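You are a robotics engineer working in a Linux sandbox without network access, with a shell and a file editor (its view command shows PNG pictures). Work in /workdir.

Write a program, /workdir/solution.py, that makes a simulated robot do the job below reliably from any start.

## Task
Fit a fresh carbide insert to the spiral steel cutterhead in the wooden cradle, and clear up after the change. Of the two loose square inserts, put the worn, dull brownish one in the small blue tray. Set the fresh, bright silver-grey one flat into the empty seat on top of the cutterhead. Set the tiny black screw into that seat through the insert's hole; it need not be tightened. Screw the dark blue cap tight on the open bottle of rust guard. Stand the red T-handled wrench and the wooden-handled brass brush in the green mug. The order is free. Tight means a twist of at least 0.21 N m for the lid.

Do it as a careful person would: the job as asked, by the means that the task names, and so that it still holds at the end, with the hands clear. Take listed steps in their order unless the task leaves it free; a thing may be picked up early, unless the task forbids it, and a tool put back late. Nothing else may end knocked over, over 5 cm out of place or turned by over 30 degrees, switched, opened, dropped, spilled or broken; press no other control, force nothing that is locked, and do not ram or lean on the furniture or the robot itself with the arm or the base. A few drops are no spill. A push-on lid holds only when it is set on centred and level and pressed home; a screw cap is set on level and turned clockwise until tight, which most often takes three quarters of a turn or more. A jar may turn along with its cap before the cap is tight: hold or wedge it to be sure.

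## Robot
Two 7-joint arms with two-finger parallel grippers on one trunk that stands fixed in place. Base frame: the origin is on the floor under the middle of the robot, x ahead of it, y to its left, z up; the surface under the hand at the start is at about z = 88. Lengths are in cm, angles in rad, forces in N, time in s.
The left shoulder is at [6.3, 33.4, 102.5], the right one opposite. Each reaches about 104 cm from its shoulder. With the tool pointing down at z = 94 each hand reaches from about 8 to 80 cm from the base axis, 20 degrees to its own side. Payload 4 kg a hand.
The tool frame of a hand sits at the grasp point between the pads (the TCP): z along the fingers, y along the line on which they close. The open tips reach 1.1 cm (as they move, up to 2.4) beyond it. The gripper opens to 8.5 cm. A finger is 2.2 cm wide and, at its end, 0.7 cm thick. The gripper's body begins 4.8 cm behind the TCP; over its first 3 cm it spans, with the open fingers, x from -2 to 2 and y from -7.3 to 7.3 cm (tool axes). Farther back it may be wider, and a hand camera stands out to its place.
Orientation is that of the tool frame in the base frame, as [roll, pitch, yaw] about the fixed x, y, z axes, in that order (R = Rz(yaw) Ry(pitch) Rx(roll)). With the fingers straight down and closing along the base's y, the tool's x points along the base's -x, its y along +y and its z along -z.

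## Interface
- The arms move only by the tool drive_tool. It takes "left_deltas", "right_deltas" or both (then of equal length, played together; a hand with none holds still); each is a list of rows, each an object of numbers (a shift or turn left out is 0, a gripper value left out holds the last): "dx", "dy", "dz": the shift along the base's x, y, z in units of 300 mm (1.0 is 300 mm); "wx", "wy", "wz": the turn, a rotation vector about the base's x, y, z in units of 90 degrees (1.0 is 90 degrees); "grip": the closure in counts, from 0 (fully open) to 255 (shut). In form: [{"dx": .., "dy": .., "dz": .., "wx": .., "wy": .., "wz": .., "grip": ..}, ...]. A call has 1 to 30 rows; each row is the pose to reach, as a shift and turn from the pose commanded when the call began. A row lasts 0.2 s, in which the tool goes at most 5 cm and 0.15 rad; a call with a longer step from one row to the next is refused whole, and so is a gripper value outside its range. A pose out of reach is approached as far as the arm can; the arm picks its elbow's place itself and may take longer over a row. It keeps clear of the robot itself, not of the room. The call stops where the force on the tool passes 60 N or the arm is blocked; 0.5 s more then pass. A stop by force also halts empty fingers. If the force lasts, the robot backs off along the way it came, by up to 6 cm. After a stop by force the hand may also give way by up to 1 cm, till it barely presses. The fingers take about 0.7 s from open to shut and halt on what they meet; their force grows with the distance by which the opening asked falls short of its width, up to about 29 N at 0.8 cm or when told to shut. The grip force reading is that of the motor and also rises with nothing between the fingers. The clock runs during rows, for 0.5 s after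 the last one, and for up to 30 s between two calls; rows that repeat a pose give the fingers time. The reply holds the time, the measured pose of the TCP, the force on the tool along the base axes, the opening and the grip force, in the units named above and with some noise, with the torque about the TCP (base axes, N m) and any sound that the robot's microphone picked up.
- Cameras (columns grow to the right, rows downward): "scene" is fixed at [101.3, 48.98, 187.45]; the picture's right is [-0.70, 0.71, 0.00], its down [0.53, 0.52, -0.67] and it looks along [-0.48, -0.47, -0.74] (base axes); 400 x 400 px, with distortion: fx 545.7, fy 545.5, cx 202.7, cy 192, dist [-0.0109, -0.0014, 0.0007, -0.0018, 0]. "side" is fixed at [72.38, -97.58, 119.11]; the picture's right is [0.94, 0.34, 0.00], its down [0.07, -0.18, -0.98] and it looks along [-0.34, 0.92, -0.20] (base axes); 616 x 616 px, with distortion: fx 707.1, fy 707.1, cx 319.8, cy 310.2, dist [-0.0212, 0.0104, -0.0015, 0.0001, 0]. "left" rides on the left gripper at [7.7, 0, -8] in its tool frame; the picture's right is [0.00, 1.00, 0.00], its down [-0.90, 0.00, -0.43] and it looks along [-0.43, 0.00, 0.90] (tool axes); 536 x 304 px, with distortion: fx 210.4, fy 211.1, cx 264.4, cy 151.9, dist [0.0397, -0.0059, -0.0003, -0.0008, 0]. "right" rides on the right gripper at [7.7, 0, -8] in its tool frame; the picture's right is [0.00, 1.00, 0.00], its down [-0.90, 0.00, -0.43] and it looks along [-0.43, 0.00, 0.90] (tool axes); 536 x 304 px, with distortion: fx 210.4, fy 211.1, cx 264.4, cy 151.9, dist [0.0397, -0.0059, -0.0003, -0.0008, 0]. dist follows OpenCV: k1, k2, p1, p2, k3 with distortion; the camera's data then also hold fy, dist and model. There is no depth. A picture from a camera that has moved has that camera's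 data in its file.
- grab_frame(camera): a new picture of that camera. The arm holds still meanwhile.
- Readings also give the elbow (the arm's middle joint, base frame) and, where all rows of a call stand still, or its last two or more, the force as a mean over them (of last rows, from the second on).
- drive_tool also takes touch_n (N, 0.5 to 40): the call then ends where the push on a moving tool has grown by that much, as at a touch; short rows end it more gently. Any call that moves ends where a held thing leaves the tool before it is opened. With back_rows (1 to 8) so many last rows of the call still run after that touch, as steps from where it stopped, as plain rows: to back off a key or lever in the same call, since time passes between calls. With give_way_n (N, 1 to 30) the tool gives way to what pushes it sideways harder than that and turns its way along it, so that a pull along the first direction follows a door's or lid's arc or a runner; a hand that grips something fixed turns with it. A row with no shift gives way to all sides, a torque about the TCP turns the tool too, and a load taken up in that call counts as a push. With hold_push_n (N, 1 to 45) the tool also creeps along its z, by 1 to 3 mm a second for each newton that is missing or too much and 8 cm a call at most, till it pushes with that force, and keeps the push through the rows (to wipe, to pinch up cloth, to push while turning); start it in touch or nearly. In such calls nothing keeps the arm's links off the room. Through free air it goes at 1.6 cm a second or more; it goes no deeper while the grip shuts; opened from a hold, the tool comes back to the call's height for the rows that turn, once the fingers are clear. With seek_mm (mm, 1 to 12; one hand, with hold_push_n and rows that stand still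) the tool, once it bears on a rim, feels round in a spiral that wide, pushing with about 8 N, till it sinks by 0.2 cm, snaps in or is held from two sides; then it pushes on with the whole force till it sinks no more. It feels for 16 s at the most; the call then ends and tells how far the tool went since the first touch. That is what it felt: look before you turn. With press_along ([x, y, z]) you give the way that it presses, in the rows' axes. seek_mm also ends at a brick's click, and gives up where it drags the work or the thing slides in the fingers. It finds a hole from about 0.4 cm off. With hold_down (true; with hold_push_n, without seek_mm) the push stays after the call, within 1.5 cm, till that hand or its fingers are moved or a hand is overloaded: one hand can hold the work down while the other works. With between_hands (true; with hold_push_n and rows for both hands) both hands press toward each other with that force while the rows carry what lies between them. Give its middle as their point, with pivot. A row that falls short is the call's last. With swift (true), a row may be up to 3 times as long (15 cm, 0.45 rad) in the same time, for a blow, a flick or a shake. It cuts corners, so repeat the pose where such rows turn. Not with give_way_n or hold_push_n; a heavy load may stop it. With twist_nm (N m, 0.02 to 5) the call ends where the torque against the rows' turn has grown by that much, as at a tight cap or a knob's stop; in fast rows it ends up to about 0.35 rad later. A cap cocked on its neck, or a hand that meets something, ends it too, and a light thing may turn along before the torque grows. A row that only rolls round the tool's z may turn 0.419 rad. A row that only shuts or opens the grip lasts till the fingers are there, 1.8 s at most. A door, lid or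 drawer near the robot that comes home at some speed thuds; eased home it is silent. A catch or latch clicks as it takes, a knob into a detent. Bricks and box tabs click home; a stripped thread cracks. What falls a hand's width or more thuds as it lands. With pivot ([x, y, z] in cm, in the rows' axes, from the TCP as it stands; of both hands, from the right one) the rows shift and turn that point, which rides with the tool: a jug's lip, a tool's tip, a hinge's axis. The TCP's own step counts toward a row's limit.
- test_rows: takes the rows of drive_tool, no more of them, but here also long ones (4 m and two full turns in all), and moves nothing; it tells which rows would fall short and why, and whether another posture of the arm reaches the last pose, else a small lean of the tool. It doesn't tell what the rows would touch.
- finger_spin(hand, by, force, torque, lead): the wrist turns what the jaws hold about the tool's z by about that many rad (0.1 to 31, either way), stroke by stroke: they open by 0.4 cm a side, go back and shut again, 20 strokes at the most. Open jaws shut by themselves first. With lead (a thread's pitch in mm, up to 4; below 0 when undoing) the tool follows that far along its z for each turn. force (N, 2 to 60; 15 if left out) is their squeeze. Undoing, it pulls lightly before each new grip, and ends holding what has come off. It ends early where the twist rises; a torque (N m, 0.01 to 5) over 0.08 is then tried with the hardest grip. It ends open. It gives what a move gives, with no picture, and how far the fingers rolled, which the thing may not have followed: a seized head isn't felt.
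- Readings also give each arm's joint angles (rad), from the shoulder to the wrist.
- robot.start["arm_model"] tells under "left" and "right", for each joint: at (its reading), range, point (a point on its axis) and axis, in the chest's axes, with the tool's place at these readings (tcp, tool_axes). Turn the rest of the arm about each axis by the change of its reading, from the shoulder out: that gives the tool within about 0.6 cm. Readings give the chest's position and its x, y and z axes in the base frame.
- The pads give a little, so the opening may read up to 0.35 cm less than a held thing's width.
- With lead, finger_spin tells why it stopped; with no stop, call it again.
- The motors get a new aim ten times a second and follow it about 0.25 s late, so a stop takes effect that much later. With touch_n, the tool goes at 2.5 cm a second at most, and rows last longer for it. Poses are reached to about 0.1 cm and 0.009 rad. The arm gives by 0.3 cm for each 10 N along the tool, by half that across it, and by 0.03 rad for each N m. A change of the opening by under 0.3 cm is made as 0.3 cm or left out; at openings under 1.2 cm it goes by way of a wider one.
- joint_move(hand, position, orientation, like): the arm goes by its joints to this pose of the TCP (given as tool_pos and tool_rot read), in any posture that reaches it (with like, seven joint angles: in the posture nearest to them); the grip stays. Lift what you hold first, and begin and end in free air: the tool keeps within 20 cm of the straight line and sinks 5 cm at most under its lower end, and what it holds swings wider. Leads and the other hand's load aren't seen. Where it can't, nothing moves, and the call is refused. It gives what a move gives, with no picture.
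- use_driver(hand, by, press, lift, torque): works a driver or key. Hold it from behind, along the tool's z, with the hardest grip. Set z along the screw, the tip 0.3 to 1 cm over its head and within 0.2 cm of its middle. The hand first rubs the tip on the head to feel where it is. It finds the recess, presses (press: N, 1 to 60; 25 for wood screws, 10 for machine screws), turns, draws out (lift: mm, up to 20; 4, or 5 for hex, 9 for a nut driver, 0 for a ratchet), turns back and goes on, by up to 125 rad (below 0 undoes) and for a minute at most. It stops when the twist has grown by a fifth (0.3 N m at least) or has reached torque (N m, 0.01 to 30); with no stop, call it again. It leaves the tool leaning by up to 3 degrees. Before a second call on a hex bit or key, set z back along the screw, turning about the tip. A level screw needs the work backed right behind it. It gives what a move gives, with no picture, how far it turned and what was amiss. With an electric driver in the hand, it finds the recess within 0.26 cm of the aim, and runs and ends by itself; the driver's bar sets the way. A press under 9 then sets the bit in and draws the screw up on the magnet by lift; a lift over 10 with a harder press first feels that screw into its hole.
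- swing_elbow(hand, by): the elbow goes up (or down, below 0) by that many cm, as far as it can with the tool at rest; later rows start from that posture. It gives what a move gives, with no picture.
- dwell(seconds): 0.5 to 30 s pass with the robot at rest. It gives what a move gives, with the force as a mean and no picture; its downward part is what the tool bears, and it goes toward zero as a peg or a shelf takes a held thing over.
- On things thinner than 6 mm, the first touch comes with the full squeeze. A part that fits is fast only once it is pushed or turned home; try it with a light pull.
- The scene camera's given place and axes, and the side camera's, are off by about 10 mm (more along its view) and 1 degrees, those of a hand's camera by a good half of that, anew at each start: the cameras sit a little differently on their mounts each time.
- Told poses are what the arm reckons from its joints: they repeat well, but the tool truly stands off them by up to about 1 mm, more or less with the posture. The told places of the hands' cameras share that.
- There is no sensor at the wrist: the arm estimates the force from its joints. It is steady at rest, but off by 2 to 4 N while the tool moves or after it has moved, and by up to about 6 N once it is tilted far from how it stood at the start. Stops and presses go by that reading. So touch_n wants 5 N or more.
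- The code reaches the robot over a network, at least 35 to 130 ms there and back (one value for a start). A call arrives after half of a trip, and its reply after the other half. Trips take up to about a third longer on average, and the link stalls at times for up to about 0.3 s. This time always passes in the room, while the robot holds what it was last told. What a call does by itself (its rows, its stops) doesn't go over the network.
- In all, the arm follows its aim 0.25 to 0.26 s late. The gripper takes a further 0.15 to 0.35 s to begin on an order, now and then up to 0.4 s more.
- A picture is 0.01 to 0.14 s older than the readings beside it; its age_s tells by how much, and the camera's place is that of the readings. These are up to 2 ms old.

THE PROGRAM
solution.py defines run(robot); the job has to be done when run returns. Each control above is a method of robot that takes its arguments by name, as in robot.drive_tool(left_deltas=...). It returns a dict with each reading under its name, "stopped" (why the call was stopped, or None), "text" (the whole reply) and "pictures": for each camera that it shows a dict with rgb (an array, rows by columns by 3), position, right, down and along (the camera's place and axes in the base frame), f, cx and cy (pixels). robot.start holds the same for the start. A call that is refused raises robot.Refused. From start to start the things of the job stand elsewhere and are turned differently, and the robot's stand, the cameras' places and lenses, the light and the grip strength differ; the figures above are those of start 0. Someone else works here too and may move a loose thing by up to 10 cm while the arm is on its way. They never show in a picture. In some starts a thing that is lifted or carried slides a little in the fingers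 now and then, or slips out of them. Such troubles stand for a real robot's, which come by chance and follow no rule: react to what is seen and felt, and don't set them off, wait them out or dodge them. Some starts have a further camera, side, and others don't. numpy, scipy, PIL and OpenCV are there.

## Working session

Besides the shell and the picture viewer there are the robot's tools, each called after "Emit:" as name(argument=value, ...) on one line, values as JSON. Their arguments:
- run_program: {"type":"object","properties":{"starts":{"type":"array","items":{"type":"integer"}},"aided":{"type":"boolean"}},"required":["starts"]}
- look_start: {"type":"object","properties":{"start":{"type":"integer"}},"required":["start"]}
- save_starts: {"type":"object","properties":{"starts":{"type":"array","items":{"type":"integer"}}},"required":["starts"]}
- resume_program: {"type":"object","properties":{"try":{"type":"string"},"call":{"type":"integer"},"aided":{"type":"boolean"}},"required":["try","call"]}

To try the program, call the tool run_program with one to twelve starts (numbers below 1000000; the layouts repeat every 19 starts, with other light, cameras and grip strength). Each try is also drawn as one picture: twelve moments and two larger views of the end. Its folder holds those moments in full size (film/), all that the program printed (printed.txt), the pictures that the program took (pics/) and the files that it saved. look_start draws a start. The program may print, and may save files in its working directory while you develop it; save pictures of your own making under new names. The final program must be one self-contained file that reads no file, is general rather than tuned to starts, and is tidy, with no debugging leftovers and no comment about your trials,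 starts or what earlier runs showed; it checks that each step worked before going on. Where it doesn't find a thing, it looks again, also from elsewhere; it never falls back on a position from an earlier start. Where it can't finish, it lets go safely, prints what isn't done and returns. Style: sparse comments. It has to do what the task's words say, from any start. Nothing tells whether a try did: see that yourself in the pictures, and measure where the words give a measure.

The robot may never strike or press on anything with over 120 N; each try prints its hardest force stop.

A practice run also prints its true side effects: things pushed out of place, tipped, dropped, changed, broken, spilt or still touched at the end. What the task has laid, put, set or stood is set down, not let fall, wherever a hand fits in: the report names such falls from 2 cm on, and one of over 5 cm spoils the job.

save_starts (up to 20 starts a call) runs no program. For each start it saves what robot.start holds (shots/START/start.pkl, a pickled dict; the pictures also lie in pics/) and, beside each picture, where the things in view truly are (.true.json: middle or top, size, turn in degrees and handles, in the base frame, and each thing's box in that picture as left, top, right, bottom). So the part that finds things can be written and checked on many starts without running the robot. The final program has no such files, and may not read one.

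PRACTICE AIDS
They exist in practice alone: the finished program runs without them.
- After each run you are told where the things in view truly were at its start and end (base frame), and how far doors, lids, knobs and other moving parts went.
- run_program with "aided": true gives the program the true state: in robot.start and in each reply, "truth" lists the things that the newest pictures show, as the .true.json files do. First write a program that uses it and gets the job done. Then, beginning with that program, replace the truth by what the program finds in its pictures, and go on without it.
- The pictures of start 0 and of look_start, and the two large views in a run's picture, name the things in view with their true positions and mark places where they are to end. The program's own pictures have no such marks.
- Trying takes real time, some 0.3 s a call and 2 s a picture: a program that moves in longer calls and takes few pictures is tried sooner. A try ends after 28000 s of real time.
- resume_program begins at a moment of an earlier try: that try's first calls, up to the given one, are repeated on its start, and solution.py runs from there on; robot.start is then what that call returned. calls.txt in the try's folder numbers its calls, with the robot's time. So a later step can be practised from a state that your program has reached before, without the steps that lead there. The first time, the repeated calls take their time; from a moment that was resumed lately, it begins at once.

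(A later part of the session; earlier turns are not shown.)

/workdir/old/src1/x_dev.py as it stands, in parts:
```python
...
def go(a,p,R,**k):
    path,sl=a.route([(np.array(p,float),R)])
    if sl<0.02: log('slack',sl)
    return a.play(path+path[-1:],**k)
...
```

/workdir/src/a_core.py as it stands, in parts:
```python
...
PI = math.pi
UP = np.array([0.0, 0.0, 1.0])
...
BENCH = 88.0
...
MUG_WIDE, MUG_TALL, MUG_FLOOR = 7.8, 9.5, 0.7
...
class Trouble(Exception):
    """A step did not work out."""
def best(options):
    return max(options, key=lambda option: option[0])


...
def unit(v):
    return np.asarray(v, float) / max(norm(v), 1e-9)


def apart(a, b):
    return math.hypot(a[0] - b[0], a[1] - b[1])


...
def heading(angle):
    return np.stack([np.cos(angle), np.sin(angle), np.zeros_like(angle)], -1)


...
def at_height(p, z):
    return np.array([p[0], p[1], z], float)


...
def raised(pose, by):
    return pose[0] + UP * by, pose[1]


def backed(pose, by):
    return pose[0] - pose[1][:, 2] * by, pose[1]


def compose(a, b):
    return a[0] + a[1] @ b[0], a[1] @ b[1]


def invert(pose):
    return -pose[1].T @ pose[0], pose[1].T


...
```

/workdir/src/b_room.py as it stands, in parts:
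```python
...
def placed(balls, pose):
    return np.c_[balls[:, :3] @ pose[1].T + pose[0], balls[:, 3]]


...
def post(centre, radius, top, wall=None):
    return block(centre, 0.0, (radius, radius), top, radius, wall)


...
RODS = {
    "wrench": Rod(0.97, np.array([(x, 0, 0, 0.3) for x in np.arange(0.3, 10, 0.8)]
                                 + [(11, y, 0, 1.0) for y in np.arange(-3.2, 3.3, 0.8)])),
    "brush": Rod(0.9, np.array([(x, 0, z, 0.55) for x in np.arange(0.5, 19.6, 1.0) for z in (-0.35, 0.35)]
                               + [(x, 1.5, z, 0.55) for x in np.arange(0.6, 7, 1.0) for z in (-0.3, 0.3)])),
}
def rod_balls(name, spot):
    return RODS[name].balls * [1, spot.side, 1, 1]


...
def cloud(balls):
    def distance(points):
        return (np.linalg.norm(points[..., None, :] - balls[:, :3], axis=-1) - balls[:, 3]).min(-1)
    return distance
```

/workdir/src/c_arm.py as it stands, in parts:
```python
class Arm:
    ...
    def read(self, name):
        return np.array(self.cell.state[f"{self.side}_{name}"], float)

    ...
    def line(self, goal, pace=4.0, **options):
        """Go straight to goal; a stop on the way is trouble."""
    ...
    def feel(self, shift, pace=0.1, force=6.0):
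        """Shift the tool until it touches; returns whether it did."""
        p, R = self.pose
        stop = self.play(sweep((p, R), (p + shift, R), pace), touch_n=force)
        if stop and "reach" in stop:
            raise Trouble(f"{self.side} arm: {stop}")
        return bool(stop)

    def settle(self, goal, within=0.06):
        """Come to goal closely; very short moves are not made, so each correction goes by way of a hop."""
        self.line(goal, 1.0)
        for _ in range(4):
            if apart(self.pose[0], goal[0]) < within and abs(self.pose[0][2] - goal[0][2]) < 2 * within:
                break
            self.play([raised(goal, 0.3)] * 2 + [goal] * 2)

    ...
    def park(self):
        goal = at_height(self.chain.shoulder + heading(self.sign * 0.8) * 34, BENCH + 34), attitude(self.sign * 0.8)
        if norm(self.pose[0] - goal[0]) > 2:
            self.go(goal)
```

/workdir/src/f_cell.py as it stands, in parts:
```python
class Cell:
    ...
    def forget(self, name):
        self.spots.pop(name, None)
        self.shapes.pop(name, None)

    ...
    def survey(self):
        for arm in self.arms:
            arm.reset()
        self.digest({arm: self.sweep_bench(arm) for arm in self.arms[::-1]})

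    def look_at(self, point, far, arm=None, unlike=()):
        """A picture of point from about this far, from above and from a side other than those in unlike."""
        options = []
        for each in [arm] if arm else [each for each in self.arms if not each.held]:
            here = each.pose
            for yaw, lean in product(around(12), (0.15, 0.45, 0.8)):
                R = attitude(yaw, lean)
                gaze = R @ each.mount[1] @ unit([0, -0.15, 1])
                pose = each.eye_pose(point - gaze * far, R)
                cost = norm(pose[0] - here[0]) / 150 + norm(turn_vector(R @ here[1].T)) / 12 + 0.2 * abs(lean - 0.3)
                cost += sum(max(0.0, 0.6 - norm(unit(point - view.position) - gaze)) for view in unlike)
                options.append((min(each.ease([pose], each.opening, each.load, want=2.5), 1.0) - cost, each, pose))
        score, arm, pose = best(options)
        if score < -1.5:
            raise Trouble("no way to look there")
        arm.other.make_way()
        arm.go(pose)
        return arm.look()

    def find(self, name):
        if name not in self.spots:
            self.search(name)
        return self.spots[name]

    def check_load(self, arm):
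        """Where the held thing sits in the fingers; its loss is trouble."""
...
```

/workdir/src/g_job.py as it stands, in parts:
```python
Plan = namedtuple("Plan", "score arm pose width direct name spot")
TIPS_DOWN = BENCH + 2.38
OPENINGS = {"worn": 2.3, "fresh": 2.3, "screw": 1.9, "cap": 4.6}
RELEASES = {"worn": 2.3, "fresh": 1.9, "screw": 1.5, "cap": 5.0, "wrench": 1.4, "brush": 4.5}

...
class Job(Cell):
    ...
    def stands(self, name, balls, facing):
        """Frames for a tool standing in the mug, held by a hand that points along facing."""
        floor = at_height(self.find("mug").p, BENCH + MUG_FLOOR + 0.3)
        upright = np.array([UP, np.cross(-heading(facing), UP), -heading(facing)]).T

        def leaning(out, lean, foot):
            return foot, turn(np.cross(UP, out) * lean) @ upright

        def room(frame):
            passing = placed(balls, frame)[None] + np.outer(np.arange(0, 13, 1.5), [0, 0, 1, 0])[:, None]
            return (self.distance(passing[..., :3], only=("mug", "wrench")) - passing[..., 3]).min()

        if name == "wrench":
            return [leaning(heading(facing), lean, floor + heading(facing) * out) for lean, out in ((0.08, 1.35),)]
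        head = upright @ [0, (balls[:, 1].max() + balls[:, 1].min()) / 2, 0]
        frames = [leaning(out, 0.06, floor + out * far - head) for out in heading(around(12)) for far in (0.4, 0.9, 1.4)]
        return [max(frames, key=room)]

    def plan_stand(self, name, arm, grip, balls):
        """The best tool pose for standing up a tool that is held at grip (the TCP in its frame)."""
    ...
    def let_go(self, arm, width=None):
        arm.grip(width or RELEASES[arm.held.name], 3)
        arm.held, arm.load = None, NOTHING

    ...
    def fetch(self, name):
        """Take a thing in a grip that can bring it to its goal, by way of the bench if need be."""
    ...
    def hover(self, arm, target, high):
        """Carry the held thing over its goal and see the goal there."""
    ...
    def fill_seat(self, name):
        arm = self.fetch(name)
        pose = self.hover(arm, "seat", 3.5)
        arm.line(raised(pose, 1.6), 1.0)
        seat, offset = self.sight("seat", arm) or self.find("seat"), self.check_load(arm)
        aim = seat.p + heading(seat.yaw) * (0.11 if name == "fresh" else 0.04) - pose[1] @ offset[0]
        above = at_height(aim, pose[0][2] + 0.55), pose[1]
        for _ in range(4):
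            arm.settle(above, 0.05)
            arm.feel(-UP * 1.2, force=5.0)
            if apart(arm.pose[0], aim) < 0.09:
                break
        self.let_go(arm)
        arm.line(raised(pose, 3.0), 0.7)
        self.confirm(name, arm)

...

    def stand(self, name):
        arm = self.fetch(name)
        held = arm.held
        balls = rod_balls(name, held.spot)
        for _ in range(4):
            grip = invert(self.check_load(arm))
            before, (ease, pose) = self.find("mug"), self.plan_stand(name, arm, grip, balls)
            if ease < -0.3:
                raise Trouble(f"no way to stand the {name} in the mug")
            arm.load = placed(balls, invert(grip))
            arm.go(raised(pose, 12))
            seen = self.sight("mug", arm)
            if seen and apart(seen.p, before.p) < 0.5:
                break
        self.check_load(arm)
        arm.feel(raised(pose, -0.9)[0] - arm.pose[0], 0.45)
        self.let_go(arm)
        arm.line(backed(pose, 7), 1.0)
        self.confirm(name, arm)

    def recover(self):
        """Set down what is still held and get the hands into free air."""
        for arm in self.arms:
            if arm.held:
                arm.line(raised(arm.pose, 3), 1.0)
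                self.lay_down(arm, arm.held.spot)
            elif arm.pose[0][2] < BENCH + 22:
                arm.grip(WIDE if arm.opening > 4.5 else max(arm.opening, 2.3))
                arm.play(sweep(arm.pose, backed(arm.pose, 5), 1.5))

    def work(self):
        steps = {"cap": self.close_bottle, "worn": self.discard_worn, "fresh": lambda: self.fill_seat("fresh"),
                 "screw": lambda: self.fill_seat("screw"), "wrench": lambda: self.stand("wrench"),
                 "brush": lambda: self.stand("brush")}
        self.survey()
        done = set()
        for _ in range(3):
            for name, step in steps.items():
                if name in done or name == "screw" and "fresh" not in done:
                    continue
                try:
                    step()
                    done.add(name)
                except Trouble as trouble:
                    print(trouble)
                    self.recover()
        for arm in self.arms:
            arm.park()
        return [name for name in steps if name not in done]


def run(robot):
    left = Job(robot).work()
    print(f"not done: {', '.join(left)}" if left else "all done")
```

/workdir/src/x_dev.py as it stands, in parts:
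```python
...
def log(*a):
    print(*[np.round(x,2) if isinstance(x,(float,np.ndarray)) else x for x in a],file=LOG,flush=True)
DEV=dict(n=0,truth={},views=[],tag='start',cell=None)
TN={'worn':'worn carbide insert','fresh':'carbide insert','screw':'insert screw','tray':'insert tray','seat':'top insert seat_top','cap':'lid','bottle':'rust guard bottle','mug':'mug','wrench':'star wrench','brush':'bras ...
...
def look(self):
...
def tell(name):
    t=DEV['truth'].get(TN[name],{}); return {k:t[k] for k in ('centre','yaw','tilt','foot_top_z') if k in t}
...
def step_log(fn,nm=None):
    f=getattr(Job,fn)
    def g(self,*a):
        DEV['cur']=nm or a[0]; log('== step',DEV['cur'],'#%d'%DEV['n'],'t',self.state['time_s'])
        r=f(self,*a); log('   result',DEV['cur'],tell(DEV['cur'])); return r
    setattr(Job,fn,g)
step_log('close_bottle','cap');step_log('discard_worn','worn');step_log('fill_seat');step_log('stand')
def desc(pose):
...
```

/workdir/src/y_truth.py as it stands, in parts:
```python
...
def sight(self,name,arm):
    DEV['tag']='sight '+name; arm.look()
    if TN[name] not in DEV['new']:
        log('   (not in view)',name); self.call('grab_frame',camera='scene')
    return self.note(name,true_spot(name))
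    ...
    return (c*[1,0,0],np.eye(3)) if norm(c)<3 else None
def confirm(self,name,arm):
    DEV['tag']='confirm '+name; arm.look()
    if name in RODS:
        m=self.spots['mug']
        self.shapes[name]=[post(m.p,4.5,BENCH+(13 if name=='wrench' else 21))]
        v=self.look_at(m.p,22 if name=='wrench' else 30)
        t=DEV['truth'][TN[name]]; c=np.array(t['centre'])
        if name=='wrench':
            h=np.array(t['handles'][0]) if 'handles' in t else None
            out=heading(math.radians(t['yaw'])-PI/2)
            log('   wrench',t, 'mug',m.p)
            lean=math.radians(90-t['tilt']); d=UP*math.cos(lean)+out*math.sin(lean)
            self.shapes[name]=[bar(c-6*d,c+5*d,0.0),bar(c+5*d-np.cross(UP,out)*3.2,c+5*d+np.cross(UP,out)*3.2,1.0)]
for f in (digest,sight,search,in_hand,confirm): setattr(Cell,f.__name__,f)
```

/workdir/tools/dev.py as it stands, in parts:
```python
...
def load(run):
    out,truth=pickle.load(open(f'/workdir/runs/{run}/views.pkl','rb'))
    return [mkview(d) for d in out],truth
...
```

View /workdir/view/b.png

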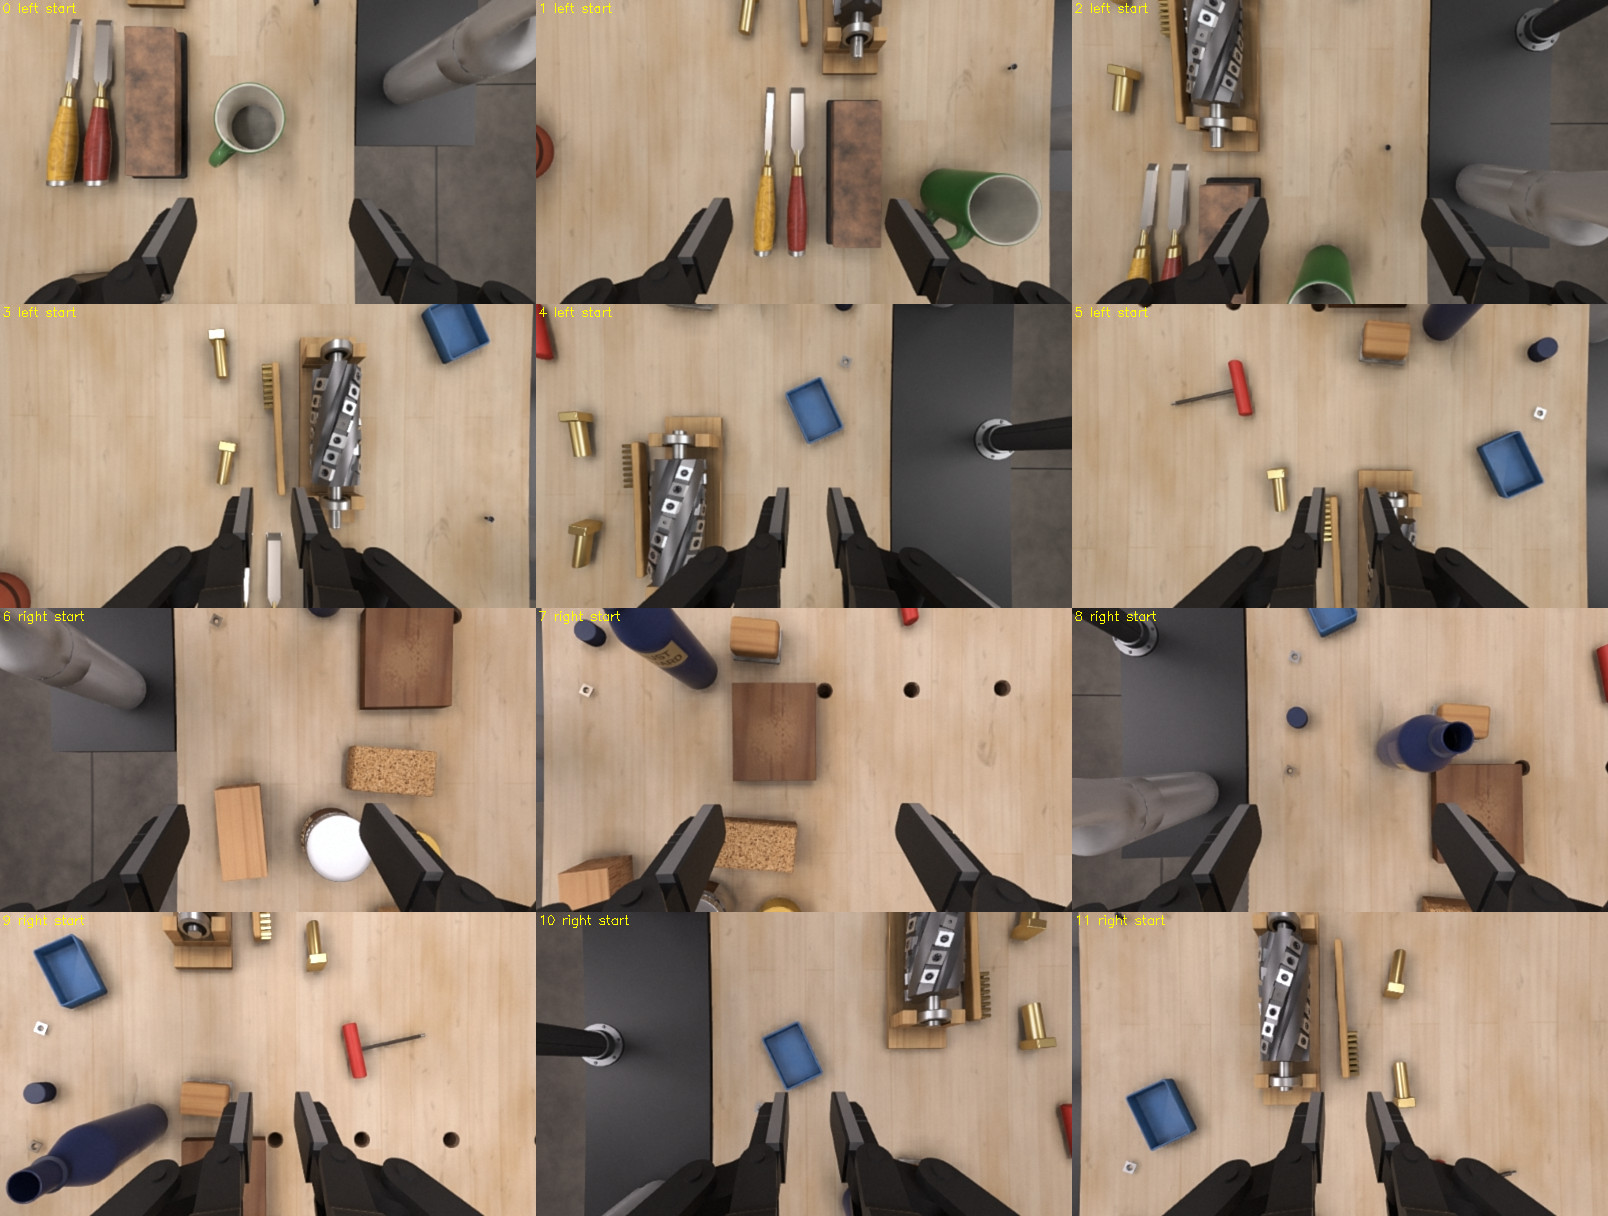

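View /workdir/view/c.png

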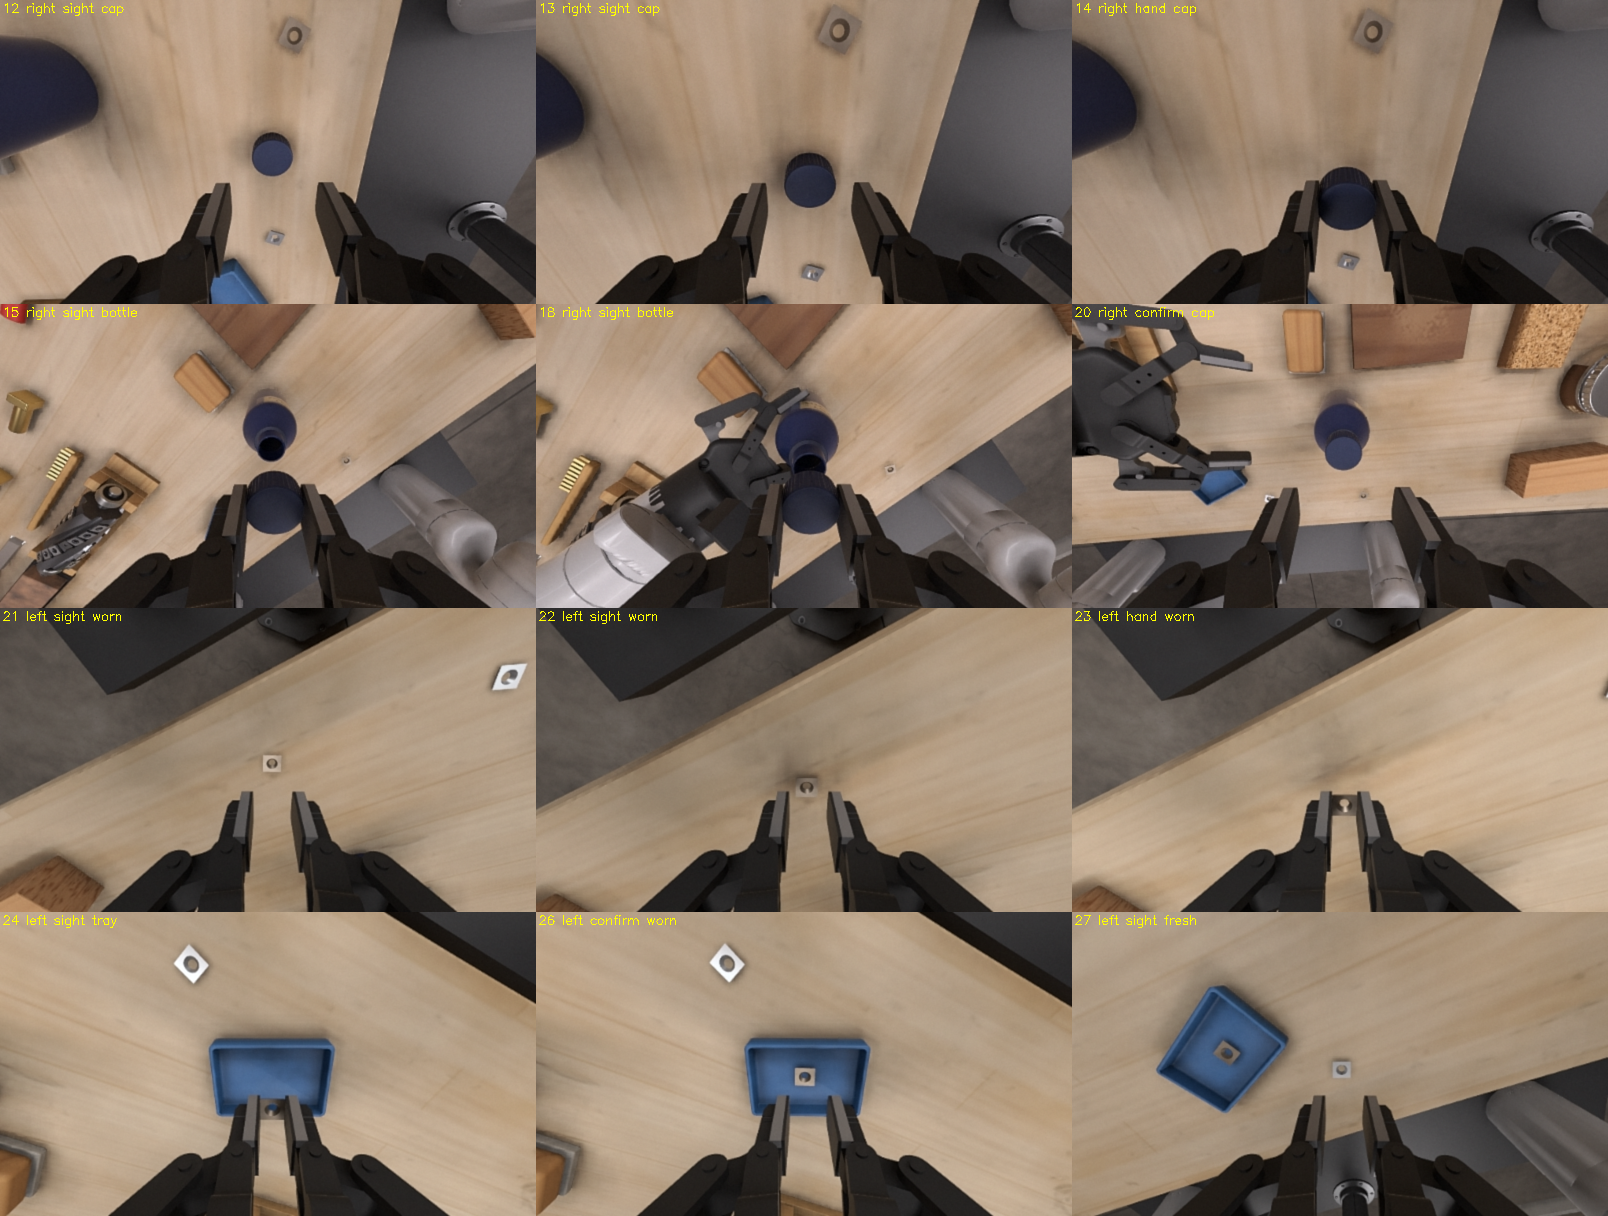

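View /workdir/view/a.png

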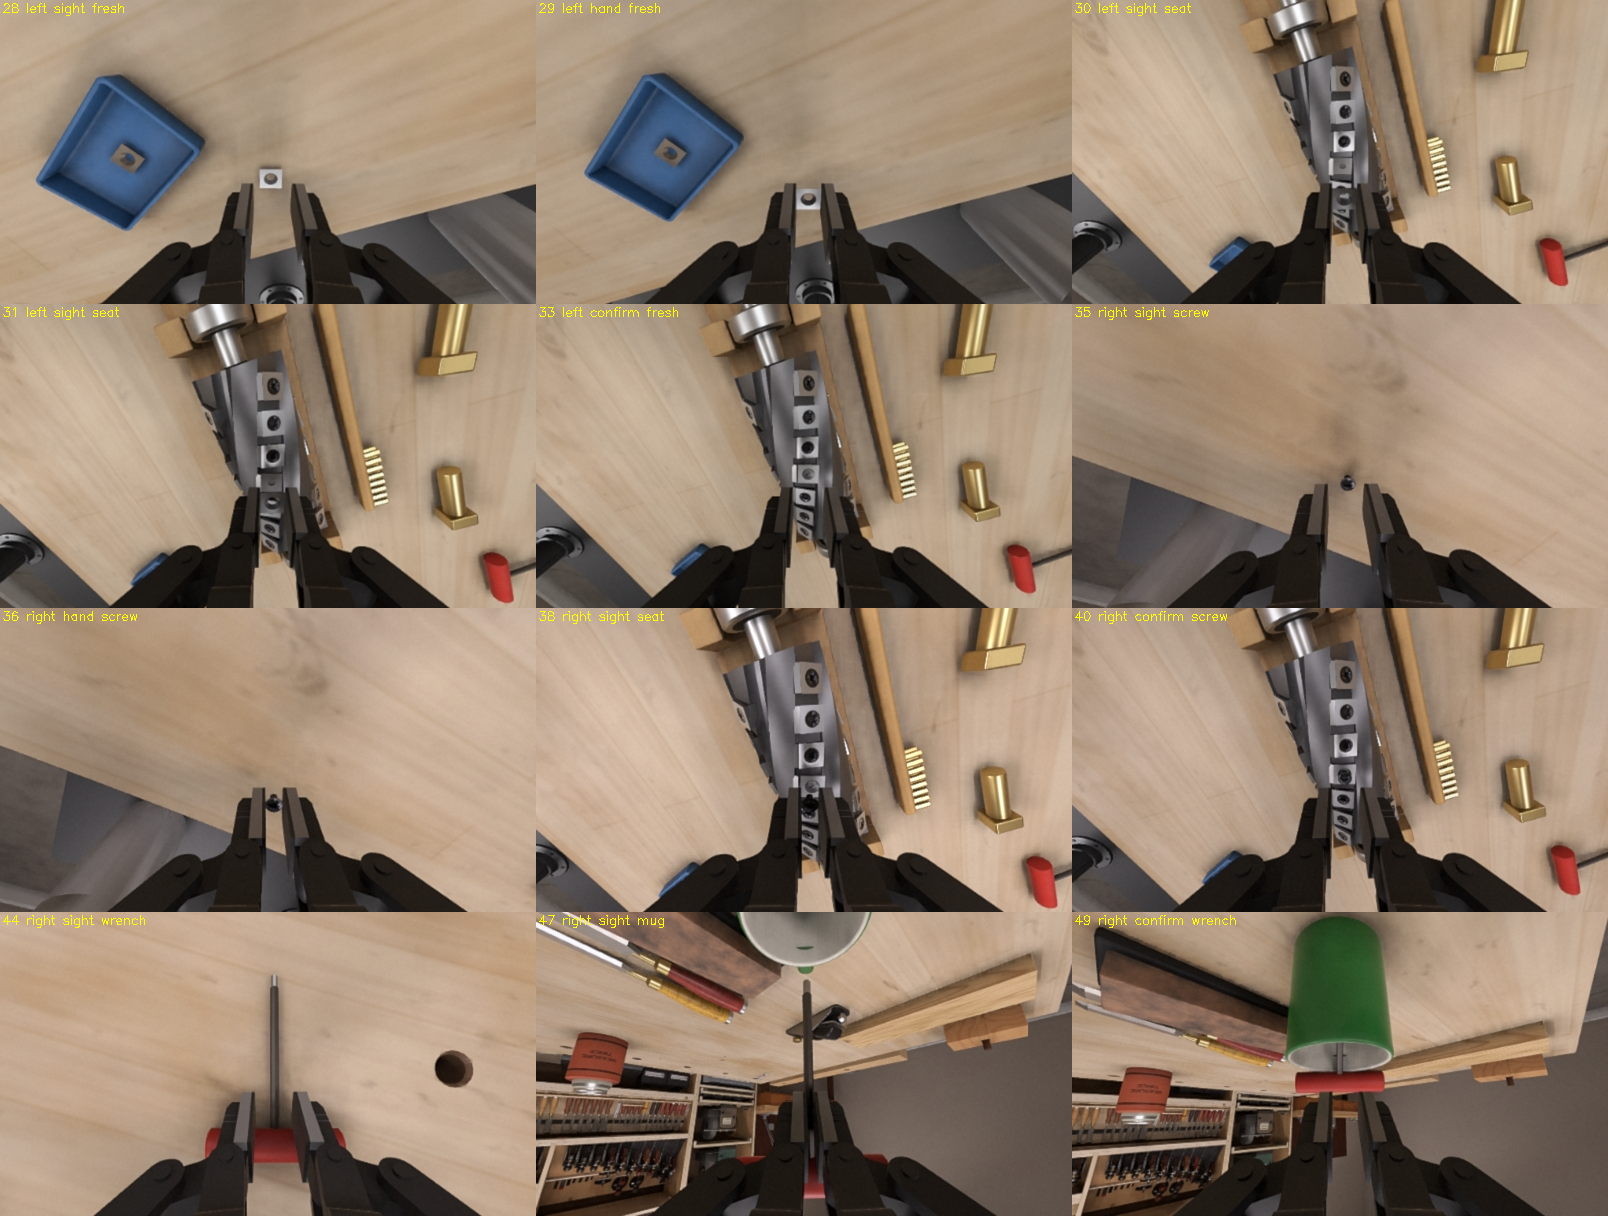

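```bash
cd /workdir; grep -h "finger_spin" runs/019_start[1-4]/log.txt | cut -c1-420; cat runs/021_start8/log.txt | cut -c1-200 | head -50; cd tools; python3 -c "
from dev import *
V,T=load('021_start8')
for k in T: print(k,T[k])
" | cut -c1-260; python3 fing.py
```

```text
   # 60 finger_spin 147.9 ['fingers rolled: 6.51', 'strokes: 5', 'stopped: the twist at the wrist rose to the torque asked for']
   # 59 finger_spin 129.1 ['fingers rolled: 4.555', 'strokes: 4', 'stopped: the twist at the wrist rose to the torque asked for']
   # 61 finger_spin 134.8 ['fingers rolled: 4.049', 'strokes: 4', 'stopped: the twist at the wrist rose to the torque asked for']
   # 59 finger_spin 141.0 ['fingers rolled: 7.994', 'strokes: 4']
   # 60 finger_spin 156.1 ['fingers rolled: 0.716', 'strokes: 2', 'stopped: the twist at the wrist rose to the torque asked for']
state {'centre': [25.0, 2.3, 94.9], 'yaw': -139.0, 'tilt': 45, 'foot_top_z': [89.9, 99.9]} tip radial -3.8 handle 3.97 98.44
  grip right #8 t 330.8 [ 22.2    5.46 100.05] F [-0.6 -0.2  1.7] open 2.05 38.0
{'centre': [24.9, 2.3, 94.9], 'yaw': -139.0, 'tilt': 45, 'foot_top_z': [89.9, 99.9]}
   # 13 drive_tool 337.8 ['stopped in row 12 (right hand): touch']
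  feel True right #13 t 337.8 [ 23.43   4.18 101.36] F [-0.5  0.4  2.3] open 2.05 37.5
held 6.88 {'centre': [23.5, 4.2, 94.7], 'yaw': -139.0, 'tilt': 83, 'foot_top_z': [88.6, 100.9]}
open a bit {'centre': [23.5, 4.1, 94.7], 'yaw': -140.0, 'tilt': 82, 'foot_top_z': [88.6, 100.9]}
released {'centre': [23.5, 4.1, 94.7], 'yaw': -140.0, 'tilt': 82, 'foot_top_z': [88.6, 100.9]}
state {'centre': [23.5, 4.1, 94.7], 'yaw': -140.0, 'tilt': 82, 'foot_top_z': [88.6, 100.9]} tip radial 1.95 handle 3.48 99.65
  grip right #25 t 356.9 [ 22.95   4.73 101.36] F [-1.1  0.4  1.3] open 1.96 37.1
{'centre': [23.5, 4.1, 94.7], 'yaw': -139.0, 'tilt': 81, 'foot_top_z': [88.6, 100.9]}
   # 30 drive_tool 363.4 ['stopped in row 14 (right hand): touch']
  feel True right #30 t 363.4 [ 22.77   4.71 101.31] F [-0.4  0.1  1.4] open 1.96 38.1
held 11.46 {'centre': [23.6, 3.9, 94.7], 'yaw': -140.0, 'tilt': 78, 'foot_top_z': [88.5, 100.9]}
open a bit {'centre': [23.6, 4.0, 94.7], 'yaw': -140.0, 'tilt': 79, 'foot_top_z': [88.5, 101.0]}
released {'centre': [23.6, 4.0, 94.7], 'yaw': -140.0, 'tilt': 79, 'foot_top_z': [88.5, 101.0]}
state {'centre': [23.6, 4.0, 94.7], 'yaw': -140.0, 'tilt': 79, 'foot_top_z': [88.5, 101.0]} tip radial 1.5 handle 3.59 99.61
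  grip right #42 t 382.4 [ 22.88   4.87 101.38] F [ 0.  -0.3  2.3] open 1.96 38.0
{'centre': [23.6, 4.0, 94.7], 'yaw': -140.0, 'tilt': 79, 'foot_top_z': [88.5, 101.0]}
   # 47 drive_tool 388.5 ['stopped in row 13 (right hand): touch']
  feel True right #47 t 388.5 [ 22.82   5.05 101.2 ] F [-0.6  0.   2.3] open 1.96 37.7
held 16.04 {'centre': [23.8, 3.7, 94.7], 'yaw': -139.0, 'tilt': 74, 'foot_top_z': [88.5, 100.9]}
open a bit {'centre': [23.8, 3.8, 94.7], 'yaw': -139.0, 'tilt': 75, 'foot_top_z': [88.5, 100.9]}
released {'centre': [23.8, 3.8, 94.7], 'yaw': -139.0, 'tilt': 75, 'foot_top_z': [88.5, 100.9]}
state {'centre': [23.8, 3.8, 94.7], 'yaw': -139.0, 'tilt': 75, 'foot_top_z': [88.5, 100.9]} tip radial 0.8 handle 3.65 99.53
  grip right #59 t 407.1 [ 22.84   4.95 101.25] F [-1.8  0.   0.7] open 2.0 38.5
{'centre': [23.8, 3.8, 94.7], 'yaw': -139.0, 'tilt': 75, 'foot_top_z': [88.5, 100.9]}
   # 64 drive_tool 413.3 ['stopped in row 13 (right hand): touch']
  feel True right #64 t 413.3 [ 22.64   5.   101.01] F [-0.5  0.3  2.4] open 2.0 38.2
held 20.63 {'centre': [24.0, 3.5, 94.6], 'yaw': -139.0, 'tilt': 70, 'foot_top_z': [88.5, 100.8]}
open a bit {'centre': [24.7, 2.4, 94.5], 'yaw': -140.0, 'tilt': 52, 'foot_top_z': [89.1, 99.9]}
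released {'centre': [24.9, 2.2, 94.9], 'yaw': -140.0, 'tilt': 46, 'foot_top_z': [89.8, 99.9]}
state {'centre': [24.9, 2.2, 94.9], 'yaw': -140.0, 'tilt': 46, 'foot_top_z': [89.8, 99.9]} tip radial -3.74 handle 3.9 98.5
  grip right #77 t 433.5 [ 22.26   5.4  100.15] F [-1.2 -0.1  1. ] open 2.05 37.8
{'centre': [24.8, 2.2, 94.8], 'yaw': -140.0, 'tilt': 46, 'foot_top_z': [89.8, 99.9]}
   # 82 drive_tool 439.5 ['stopped in row 11 (right hand): touch']
  feel True right #82 t 439.5 [ 22.85   4.92 100.76] F [-0.6  0.6  1.5] open 2.05 37.5
held 25.78 {'centre': [24.3, 3.1, 94.4], 'yaw': -140.0, 'tilt': 64, 'foot_top_z': [88.6, 100.3]}
open a bit {'centre': [25.0, 2.3, 94.9], 'yaw': -141.0, 'tilt': 46, 'foot_top_z': [89.8, 99.9]}
released {'centre': [25.0, 2.3, 94.9], 'yaw': -141.0, 'tilt': 46, 'foot_top_z': [89.8, 99.9]}
end # 90 t 454.2 cpu 1.31 views 32
worn carbide insert {'name': 'worn carbide insert', 'centre': [67.3, -27.4, 88.5], 'size': [1.5, 1.5, 0.2], 'yaw': 50.0, 'tilt': 0, 'foot_top_z': [88.4, 88.6]}
insert tray {'name': 'insert tray', 'centre': [67.3, -27.3, 88.8], 'size': [8.5, 6.0, 1.6], 'yaw': -40.0, 'tilt': 0, 'foot_top_z': [88.0, 89.6]}
carbide insert {'name': 'carbide insert', 'centre': [47.9, 6.9, 95.4], 'size': [1.5, 1.5, 0.2], 'yaw': -19.0, 'tilt': 0, 'foot_top_z': [95.2, 95.5]}
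top insert seat_top {'name': 'top insert seat', 'top': [47.9, 7.0, 95.2], 'size': [1.7, 1.7], 'yaw': -108.0}
insert screw {'name': 'insert screw', 'centre': [47.9, 7.0, 95.6], 'size': [1.0, 1.0, 0.8], 'yaw': -107.0, 'tilt': 0, 'foot_top_z': [95.2, 96.0]}
rust guard bottle {'name': 'rust guard bottle', 'centre': [29.0, -11.7, 96.1], 'size': [5.8, 5.8, 16.3], 'yaw': -125.0, 'tilt': 0, 'foot_top_z': [88.0, 104.3]}
star wrench {'name': 'star wrench', 'centre': [25.0, 2.3, 94.9], 'size': [8.0, 12.0, 2.0], 'yaw': -141.0, 'tilt': 46, 'foot_top_z': [89.8, 99.9]}
mug_top {'name': 'mug', 'top': [25.3, 2.0, 88.7], 'size': [5.1, 5.1], 'yaw': 80.0}
brass brush {'name': 'brass brush', 'centre': [56.1, 6.9, 88.9], 'size': [20.0, 1.8, 2.6], 'yaw': -87.0, 'tilt': 90, 'foot_top_z': [88.0, 89.8]}
lid {'name': 'lid', 'centre': [29.0, -11.7, 103.8], 'size': [3.0, 3.0, 1.6], 'yaw': 170.0, 'tilt': 0, 'foot_top_z': [103.0, 104.6]}
mug {'name': 'mug', 'centre': [25.6, 3.8, 92.7], 'size': [11.6, 7.8, 9.5], 'yaw': 80.0, 'tilt': 0, 'foot_top_z': [88.0, 97.5], 'handles': [[26.5, 9.0, 93.5]]}
helical cutterhead {'name': 'helical cutterhead', 'centre': [47.9, 8.0, 92.3], 'size': [25.0, 6.6, 6.5], 'yaw': -90.0, 'tilt': 0, 'foot_top_z': [89.1, 95.6]}
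cutterhead cradle {'name': 'cutterhead cradle', 'centre': [47.9, 7.0, 90.3], 'size': [28.0, 8.4, 4.6], 'yaw': -90.0, 'tilt': 0, 'foot_top_z': [88.0, 92.6]}
pine board {'name': 'pine board', 'centre': [36.5, 74.0, 89.4], 'size': [9.0, 30.0, 2.8], 'yaw': -90.0, 'tilt': 0, 'foot_top_z': [88.0, 90.8]}
low-angle block plane {'name': 'low-angle block plane', 'centre': [53.4, 63.5, 90.6], 'size': [5.0, 16.0, 5.2], 'yaw': -86.0, 'tilt': 0, 'foot_top_z': [88.0, 93.2]}
waterstone {'name': 'waterstone', 'centre': [47.4, 36.0, 89.8], 'size': [22.0, 8.0, 3.6], 'yaw': -90.0, 'tilt': 0, 'foot_top_z': [88.0, 91.6]}
polishing block {'name': 'polishing block', 'centre': [48.4, -26.0, 89.6], 'size': [7.0, 5.0, 3.2], 'yaw': -5.0, 'tilt': 0, 'foot_top_z': [88.0, 91.2]}
0 left [0.127 0.099 0.147] [-0.478 -0.402  0.295] ['-0.09/0.11', '-0.05/0.13', '0.03/0.78', '-0.40/0.26', '-1.71/0.06']
0 right [ 0.125 -0.102  0.117] [-0.032  0.168 -0.195] ['-0.05/0.10', '-0.15/0.09', '0.28/0.28', '-0.61/0.05', '-1.67/0.07']
1 left [ 0.03  -0.058  0.031] [0.232 0.097 0.061] ['-0.07/0.09', '-0.19/0.09', '0.25/0.18', '-0.37/0.10', '-1.71/0.03']
1 right [ 0.004 -0.024  0.029] [ 0.008  0.112 -0.276] ['-0.06/0.06', '-0.09/0.11', '0.43/0.48', '-0.61/0.15', '-1.70/0.04']
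2 left [-0.024 -0.116 -0.083] [ 0.256  0.287 -0.098] ['-0.06/0.10', '-0.09/0.07', '0.25/0.31', '-0.64/0.12', '-1.68/0.06']
2 right [-0.032  0.002  0.014] [0.326 0.002 0.001] ['-0.02/0.10', '-0.14/0.12', '0.19/0.23', '-0.84/0.08', '-1.67/0.08']
3 left [-0.15  -0.153  0.064] [0.448 0.192 0.097] ['-0.04/0.07', '-0.16/0.08', '0.20/0.16', '-0.19/0.07', '-1.69/0.08']
3 right [-0.043 -0.099  0.073] [ 0.38   0.131 -0.002] ['-0.06/0.08', '-0.15/0.09', '0.37/0.46', '-0.38/0.13', '-1.69/0.04']
4 left [ 0.162 -0.046  0.077] [-0.194  0.03   0.064] ['-0.08/0.08', '-0.08/0.08', '0.13/0.18', '-0.49/0.07', '-1.70/0.03']
4 right [ 0.021 -0.069 -0.063] [ 0.082  0.156 -0.021] ['-0.06/0.08', '-0.09/0.11', '0.09/0.13', '-0.61/0.07', '-1.64/0.11']
5 left [ 0.123  0.045 -0.015] [-0.089  0.093 -0.338] ['-0.05/0.09', '-0.12/0.10', '0.18/0.21', '-0.68/0.15', '-1.71/0.03']
5 right [-0.038 -0.039 -0.205] [ 0.11  -0.101  0.284] ['-0.04/0.09', '-0.11/0.11', '0.15/0.20', '-0.76/0.16', '-1.71/0.04']
```

```bash
cd /workdir; python3 - <<'E'
import re
p='src/g_job.py'; s=open(p).read()
s=s.replace('''            return [leaning(heading(facing), lean, floor + heading(facing) * out) for lean, out in ((0.08, 1.35),)]''',
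'''            return [leaning(heading(facing), lean, floor + heading(facing) * out) for lean, out in ((0.5, -2.3), (0.44, -1.9))]''')
a=s.index('    def stand(self, name):'); b=s.index('    def recover(self):')
s=s[:a]+'''    def stand(self, name):
        arm = self.fetch(name)
        balls = rod_balls(name, arm.held.spot)
        for _ in range(4):
            grip = invert(self.check_load(arm))
            before, (ease, pose) = self.find("mug"), self.plan_stand(name, arm, grip, balls)
            if ease < -0.3:
                break
            arm.load = placed(balls, invert(grip))
            arm.go(raised(pose, 12))
            self.look_at(before.p, 28, arm.other)
            seen = self.sight("mug", arm.other)
            if seen is None or apart(seen.p, before.p) > 1.0:
                continue
            pose = pose[0] + seen.p - before.p, pose[1]
            self.check_load(arm)
            arm.line(raised(pose, 11.5), 1.0)
            arm.feel(-UP * 12.5, 0.45)
            if arm.pose[0][2] < pose[0][2] + 1.2:
                self.let_go(arm)
                arm.line(backed(pose, 7), 1.0)
                return
            arm.line(raised(pose, 12), 1.5)
        raise Trouble(f"no way to stand the {name} in the mug")

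    def straighten(self, frame):
        """Take the wrench in the mug by its handle and lean it on the rim, nearly upright."""
        mug, handle = self.find("mug").p, frame[0] + frame[1][:, 0] * 11
        across = frame[1][:, 1] * np.sign(np.cross(UP, handle - mug) @ frame[1][:, 1])
        frame = frame[0], np.array([frame[1][:, 0], across, np.cross(frame[1][:, 0], across)]).T
        out = unit(np.cross(across, UP))
        along = UP * math.cos(STEEP) + out * math.sin(STEEP)
        foot = at_height(mug + out * (3.3 - (MUG_TALL - MUG_FLOOR) * math.tan(STEEP)), BENCH + MUG_FLOOR)
        goal = foot, np.array([along, np.cross(UP, out), np.cross(along, np.cross(UP, out))]).T
        options = []
        for arm, flip in product(self.arms, (1, -1)):
            z = -unit(frame[1][:, 0] + unit(UP - across * across[2]))
            pose = handle - z * 1.75, np.array([across * flip, np.cross(z, across * flip), z]).T
            end = compose(goal, compose(invert(frame), pose))
            options.append((arm.ease([pose, backed(pose, 4), end], 3.6, skip=("wrench",), want=0.3), arm, pose, end))
        ease, arm, pose, end = best(options)
        if ease < -0.5:
            raise Trouble("no way to straighten the wrench")
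        arm.other.park()
        arm.grip(3.6)
        arm.go(backed(pose, 4))
        arm.settle(pose, 0.1)
        arm.grip(0.0)
        if abs(arm.opening - 2.0) < 0.4:
            arm.line(raised(pose, 1.5), 0.5)
            arm.line(raised(end, 1.0), 0.5)
            arm.feel(-UP * 1.6)
            arm.line(raised(arm.pose, 0.12), 0.5)
            arm.grip(2.4)
        arm.grip(3.6)
        arm.line(backed(arm.pose, 4), 0.7)

    def stow(self, name):
        self.stand(name)
        frame = self.in_mug(name)
        for _ in range(3):
            if frame is None:
                raise Trouble(f"the {name} is not in the mug")
            if name == "brush" or frame[1][2, 0] > math.cos(2 * STEEP):
                return
            self.straighten(frame)
            frame = self.in_mug(name)

'''+s[b:]
s=s.replace('TIPS_DOWN = BENCH + 2.38\n','TIPS_DOWN = BENCH + 2.38\nSTEEP = 0.19\n')
s=s.replace('''        pose = self.hover(arm, "seat", 3.5)
        arm.line(raised(pose, 1.6), 1.0)
''','''        pose = self.hover(arm, "seat", 3.5)
        arm.line((pose[0] + UP * 3.5 - heading(self.find("seat").yaw) * 5, pose[1]), 1.5)
        self.check_load(arm)
        arm.line(raised(pose, 1.6), 1.0)
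''')
a=s.index('    def work(self):'); b=s.index('def run(robot):')
s=s[:a]+'''    def work(self):
        steps = {"cap": self.close_bottle, "worn": self.discard_worn, "fresh": lambda: self.fill_seat("fresh"),
                 "screw": lambda: self.fill_seat("screw"), "wrench": lambda: self.stow("wrench"),
                 "brush": lambda: self.stow("brush")}
        self.survey()
        done = set()
        for name, step in steps.items():
            for _ in range(3):
                if name in done or name == "screw" and "fresh" not in done:
                    continue
                try:
                    step()
                    done.add(name)
                except Trouble as trouble:
                    print(trouble)
                    self.recover()
        for arm in self.arms:
            arm.park()
        return [name for name in steps if name not in done]


'''+s[b:]
open(p,'w').write(s)

p='src/f_cell.py'; s=open(p).read()
s=s.replace('''options.append((min(each.ease([pose], each.opening, each.load, want=2.5), 1.0) - cost, each, pose))''',
'''ease = each.ease([pose], each.opening, each.load, want=4.0, company=bool(each.other.held))
                options.append((min(ease, 1.0) - cost, each, pose))''')
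s=s.replace('''        arm.go(pose)
        return arm.look()
''','''        arm.go(pose)
        return arm
''')
s=s.replace('"""A picture of point from about this far, from above and from a side other than those in unlike."""','"""Aim a camera at point from about this far, from another side than the views in unlike; returns its arm."""')
open(p,'w').write(s)

p='src/y_truth.py'; s=open(p).read()
a=s.index('def confirm('); 
s=s[:a]+'''def confirm(self,name,arm):
    DEV['tag']='confirm '+name; arm.look()
    if name=='fresh':
        self.look_at(self.spots['seat'].p,14,arm).look()
def true_frame(name):
    t=DEV['truth'][TN[name]]; c=np.array(t['centre'])
    if name=='wrench':
        out=heading(math.radians(t['yaw'])-PI/2); l=math.radians(90-t['tilt']); d=UP*math.cos(l)+out*math.sin(l); side=np.cross(UP,out)
        return c-6*d,np.array([d,side,np.cross(d,side)]).T
    return c-UP*10,np.array([UP,[0,1,0],[-1,0,0]]).T
def in_mug(self,name):
    m=self.spots['mug']; DEV['tag']='mug '+name
    self.shapes[name]=[post(m.p,4.0,BENCH+(12.5 if name=='wrench' else 21))]
    vs=[]
    for _ in range(2): vs.append(self.look_at(m.p,22 if name=='wrench' else 30,unlike=vs).look())
    t=DEV['truth'][TN[name]]; log('   in mug',name,tell(name),'mug',m.p)
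    if apart(t['centre'],m.p)>4: 
        self.forget(name); return None
    f=true_frame(name); self.shapes[name]=[cloud(placed(RODS[name].balls,f))]
    return f
for f in (digest,sight,search,in_hand,confirm,in_mug): setattr(Cell,f.__name__,f)
'''
open(p,'w').write(s)
p='src/x_dev.py'; s=open(p).read()
s=s.replace("step_log('stand')","step_log('stow')")
open(p,'w').write(s)
E
cat tools/t5.py; cd tools; python3 t5.py 2>&1 | tail -25
```

```text
from off import *
for s in range(19):
    j=job(s); o=[]
    t=time.time()
    for n in ('cap','worn','fresh','screw','wrench','brush'):
        p=j.plan(n,j.spots[n])
        o.append('%s %s %5.2f%s'%(n,p.arm.side[0],p.score,' ' if p.direct else 'R'))
        if n=='cap': e,h=j.plan_hold(p.arm.other); o.append('hold %5.2f'%e)
        if not p.direct:
            p.arm.held=p; j.forget(n)
            try: sp=j.relay_spot(p.arm); o.append('(%d %d %d)'%(sp.p[0],sp.p[1],math.degrees(sp.yaw)))
            except Trouble: o.append('NORELAY')
            p.arm.held=None
        j.forget(n)
        if n=='wrench':
            m=j.spots['mug'].p; out=heading(1.0); d=UP*math.cos(.5)+out*math.sin(.5); f=at_height(m-out*1.8,88.7)
            j.shapes[n]=[bar(f,f+11*d,0.3),bar(f+11*d-np.cross(UP,out)*3.2,f+11*d+np.cross(UP,out)*3.2,1)]
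    print(s,' | '.join(o),'%.0fs'%(time.time()-t),flush=True)
0 cap r  0.98  | hold  1.05 | worn r  1.55  | fresh r  1.53  | screw r  1.53  | wrench r  1.04  | brush l -0.11  2s
1 cap r  1.11  | hold  1.04 | worn l  1.55  | fresh l  1.56  | screw r  1.28  | wrench l  0.83  | brush l  0.30  2s
2 cap r  1.06  | hold  1.03 | worn r  0.60  | fresh l  1.56  | screw l  1.51  | wrench l -0.45R | (69 -6 90) | brush l -0.11  4s
3 cap r  0.98  | hold  1.05 | worn r  1.39  | fresh r  1.49  | screw l  1.55  | wrench r  1.04  | brush l  0.05  2s
4 cap r  1.03  | hold  1.03 | worn r  1.56  | fresh r  1.24  | screw r  1.25  | wrench r -0.45R | (69 -3 225) | brush l  0.30  4s
5 cap r  0.91  | hold  1.04 | worn r  1.55  | fresh r  1.55  | screw r  1.19  | wrench r -0.45R | (69 -30 90) | brush l  0.05  3s
6 cap r  1.11  | hold  1.03 | worn l  0.38  | fresh l  1.40  | screw l  1.56  | wrench r  1.04  | brush l  0.05  2s
7 cap l  1.26  | hold  0.71 | worn r  1.55  | fresh l  1.54  | screw r  1.15  | wrench r -0.45R | (66 -3 225) | brush l -0.11  4s
8 cap l  1.28  | hold  0.51 | worn r  0.68  | fresh r  1.54  | screw l  1.06  | wrench r  1.03  | brush l  0.29  2s
9 cap r  0.98  | hold  1.04 | worn l  0.17R | (30 -24 76) | fresh l  1.07  | screw l  1.55  | wrench r -0.45R | (66 -21 135) | brush l  0.05  4s
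10 cap l  1.32  | hold  0.56 | worn r  1.55  | fresh r  1.54  | screw r  1.54  | wrench r  1.03  | brush l  0.21  2s
11 cap r  1.03  | hold  1.04 | worn r  1.56  | fresh l  1.56  | screw l  1.56  | wrench r  1.03  | brush l  0.05  2s
12 cap r  1.11  | hold  1.04 | worn r  1.34  | fresh l  1.55  | screw l  1.55  | wrench r  1.04  | brush l  0.00  2s
13 cap r  0.98  | hold  1.04 | worn r  1.54  | fresh l  1.56  | screw l  1.55  | wrench r -0.45R | (69 -21 90) | brush l  0.05  3s
14 cap r  0.98  | hold  1.05 | worn l  0.79  | fresh r  1.23  | screw l  1.56  | wrench r  0.36  | brush l  0.05  2s
15 cap r  1.11  | hold  1.04 | worn l  1.12  | fresh l  1.56  | screw l  1.56  | wrench r -0.45R | (63 -18 90) | brush l  0.30  4s
16 cap r  0.97  | hold  1.05 | worn l  1.56  | fresh l  1.55  | screw l  1.56  | wrench l  1.02  | brush l  0.02  2s
17 cap r  1.42  | hold  1.04 | worn r  1.57  | fresh l -0.20R | (42 -24 -131) | screw l  1.33  | wrench r -0.46R | (69 -24 90) | brush l  0.04  4s
18 cap l  1.22  | hold  1.02 | worn r  1.08  | fresh l  1.56  | screw r  0.97  | wrench r -0.45R | (63 -18 90) | brush l -0.11  4s
```

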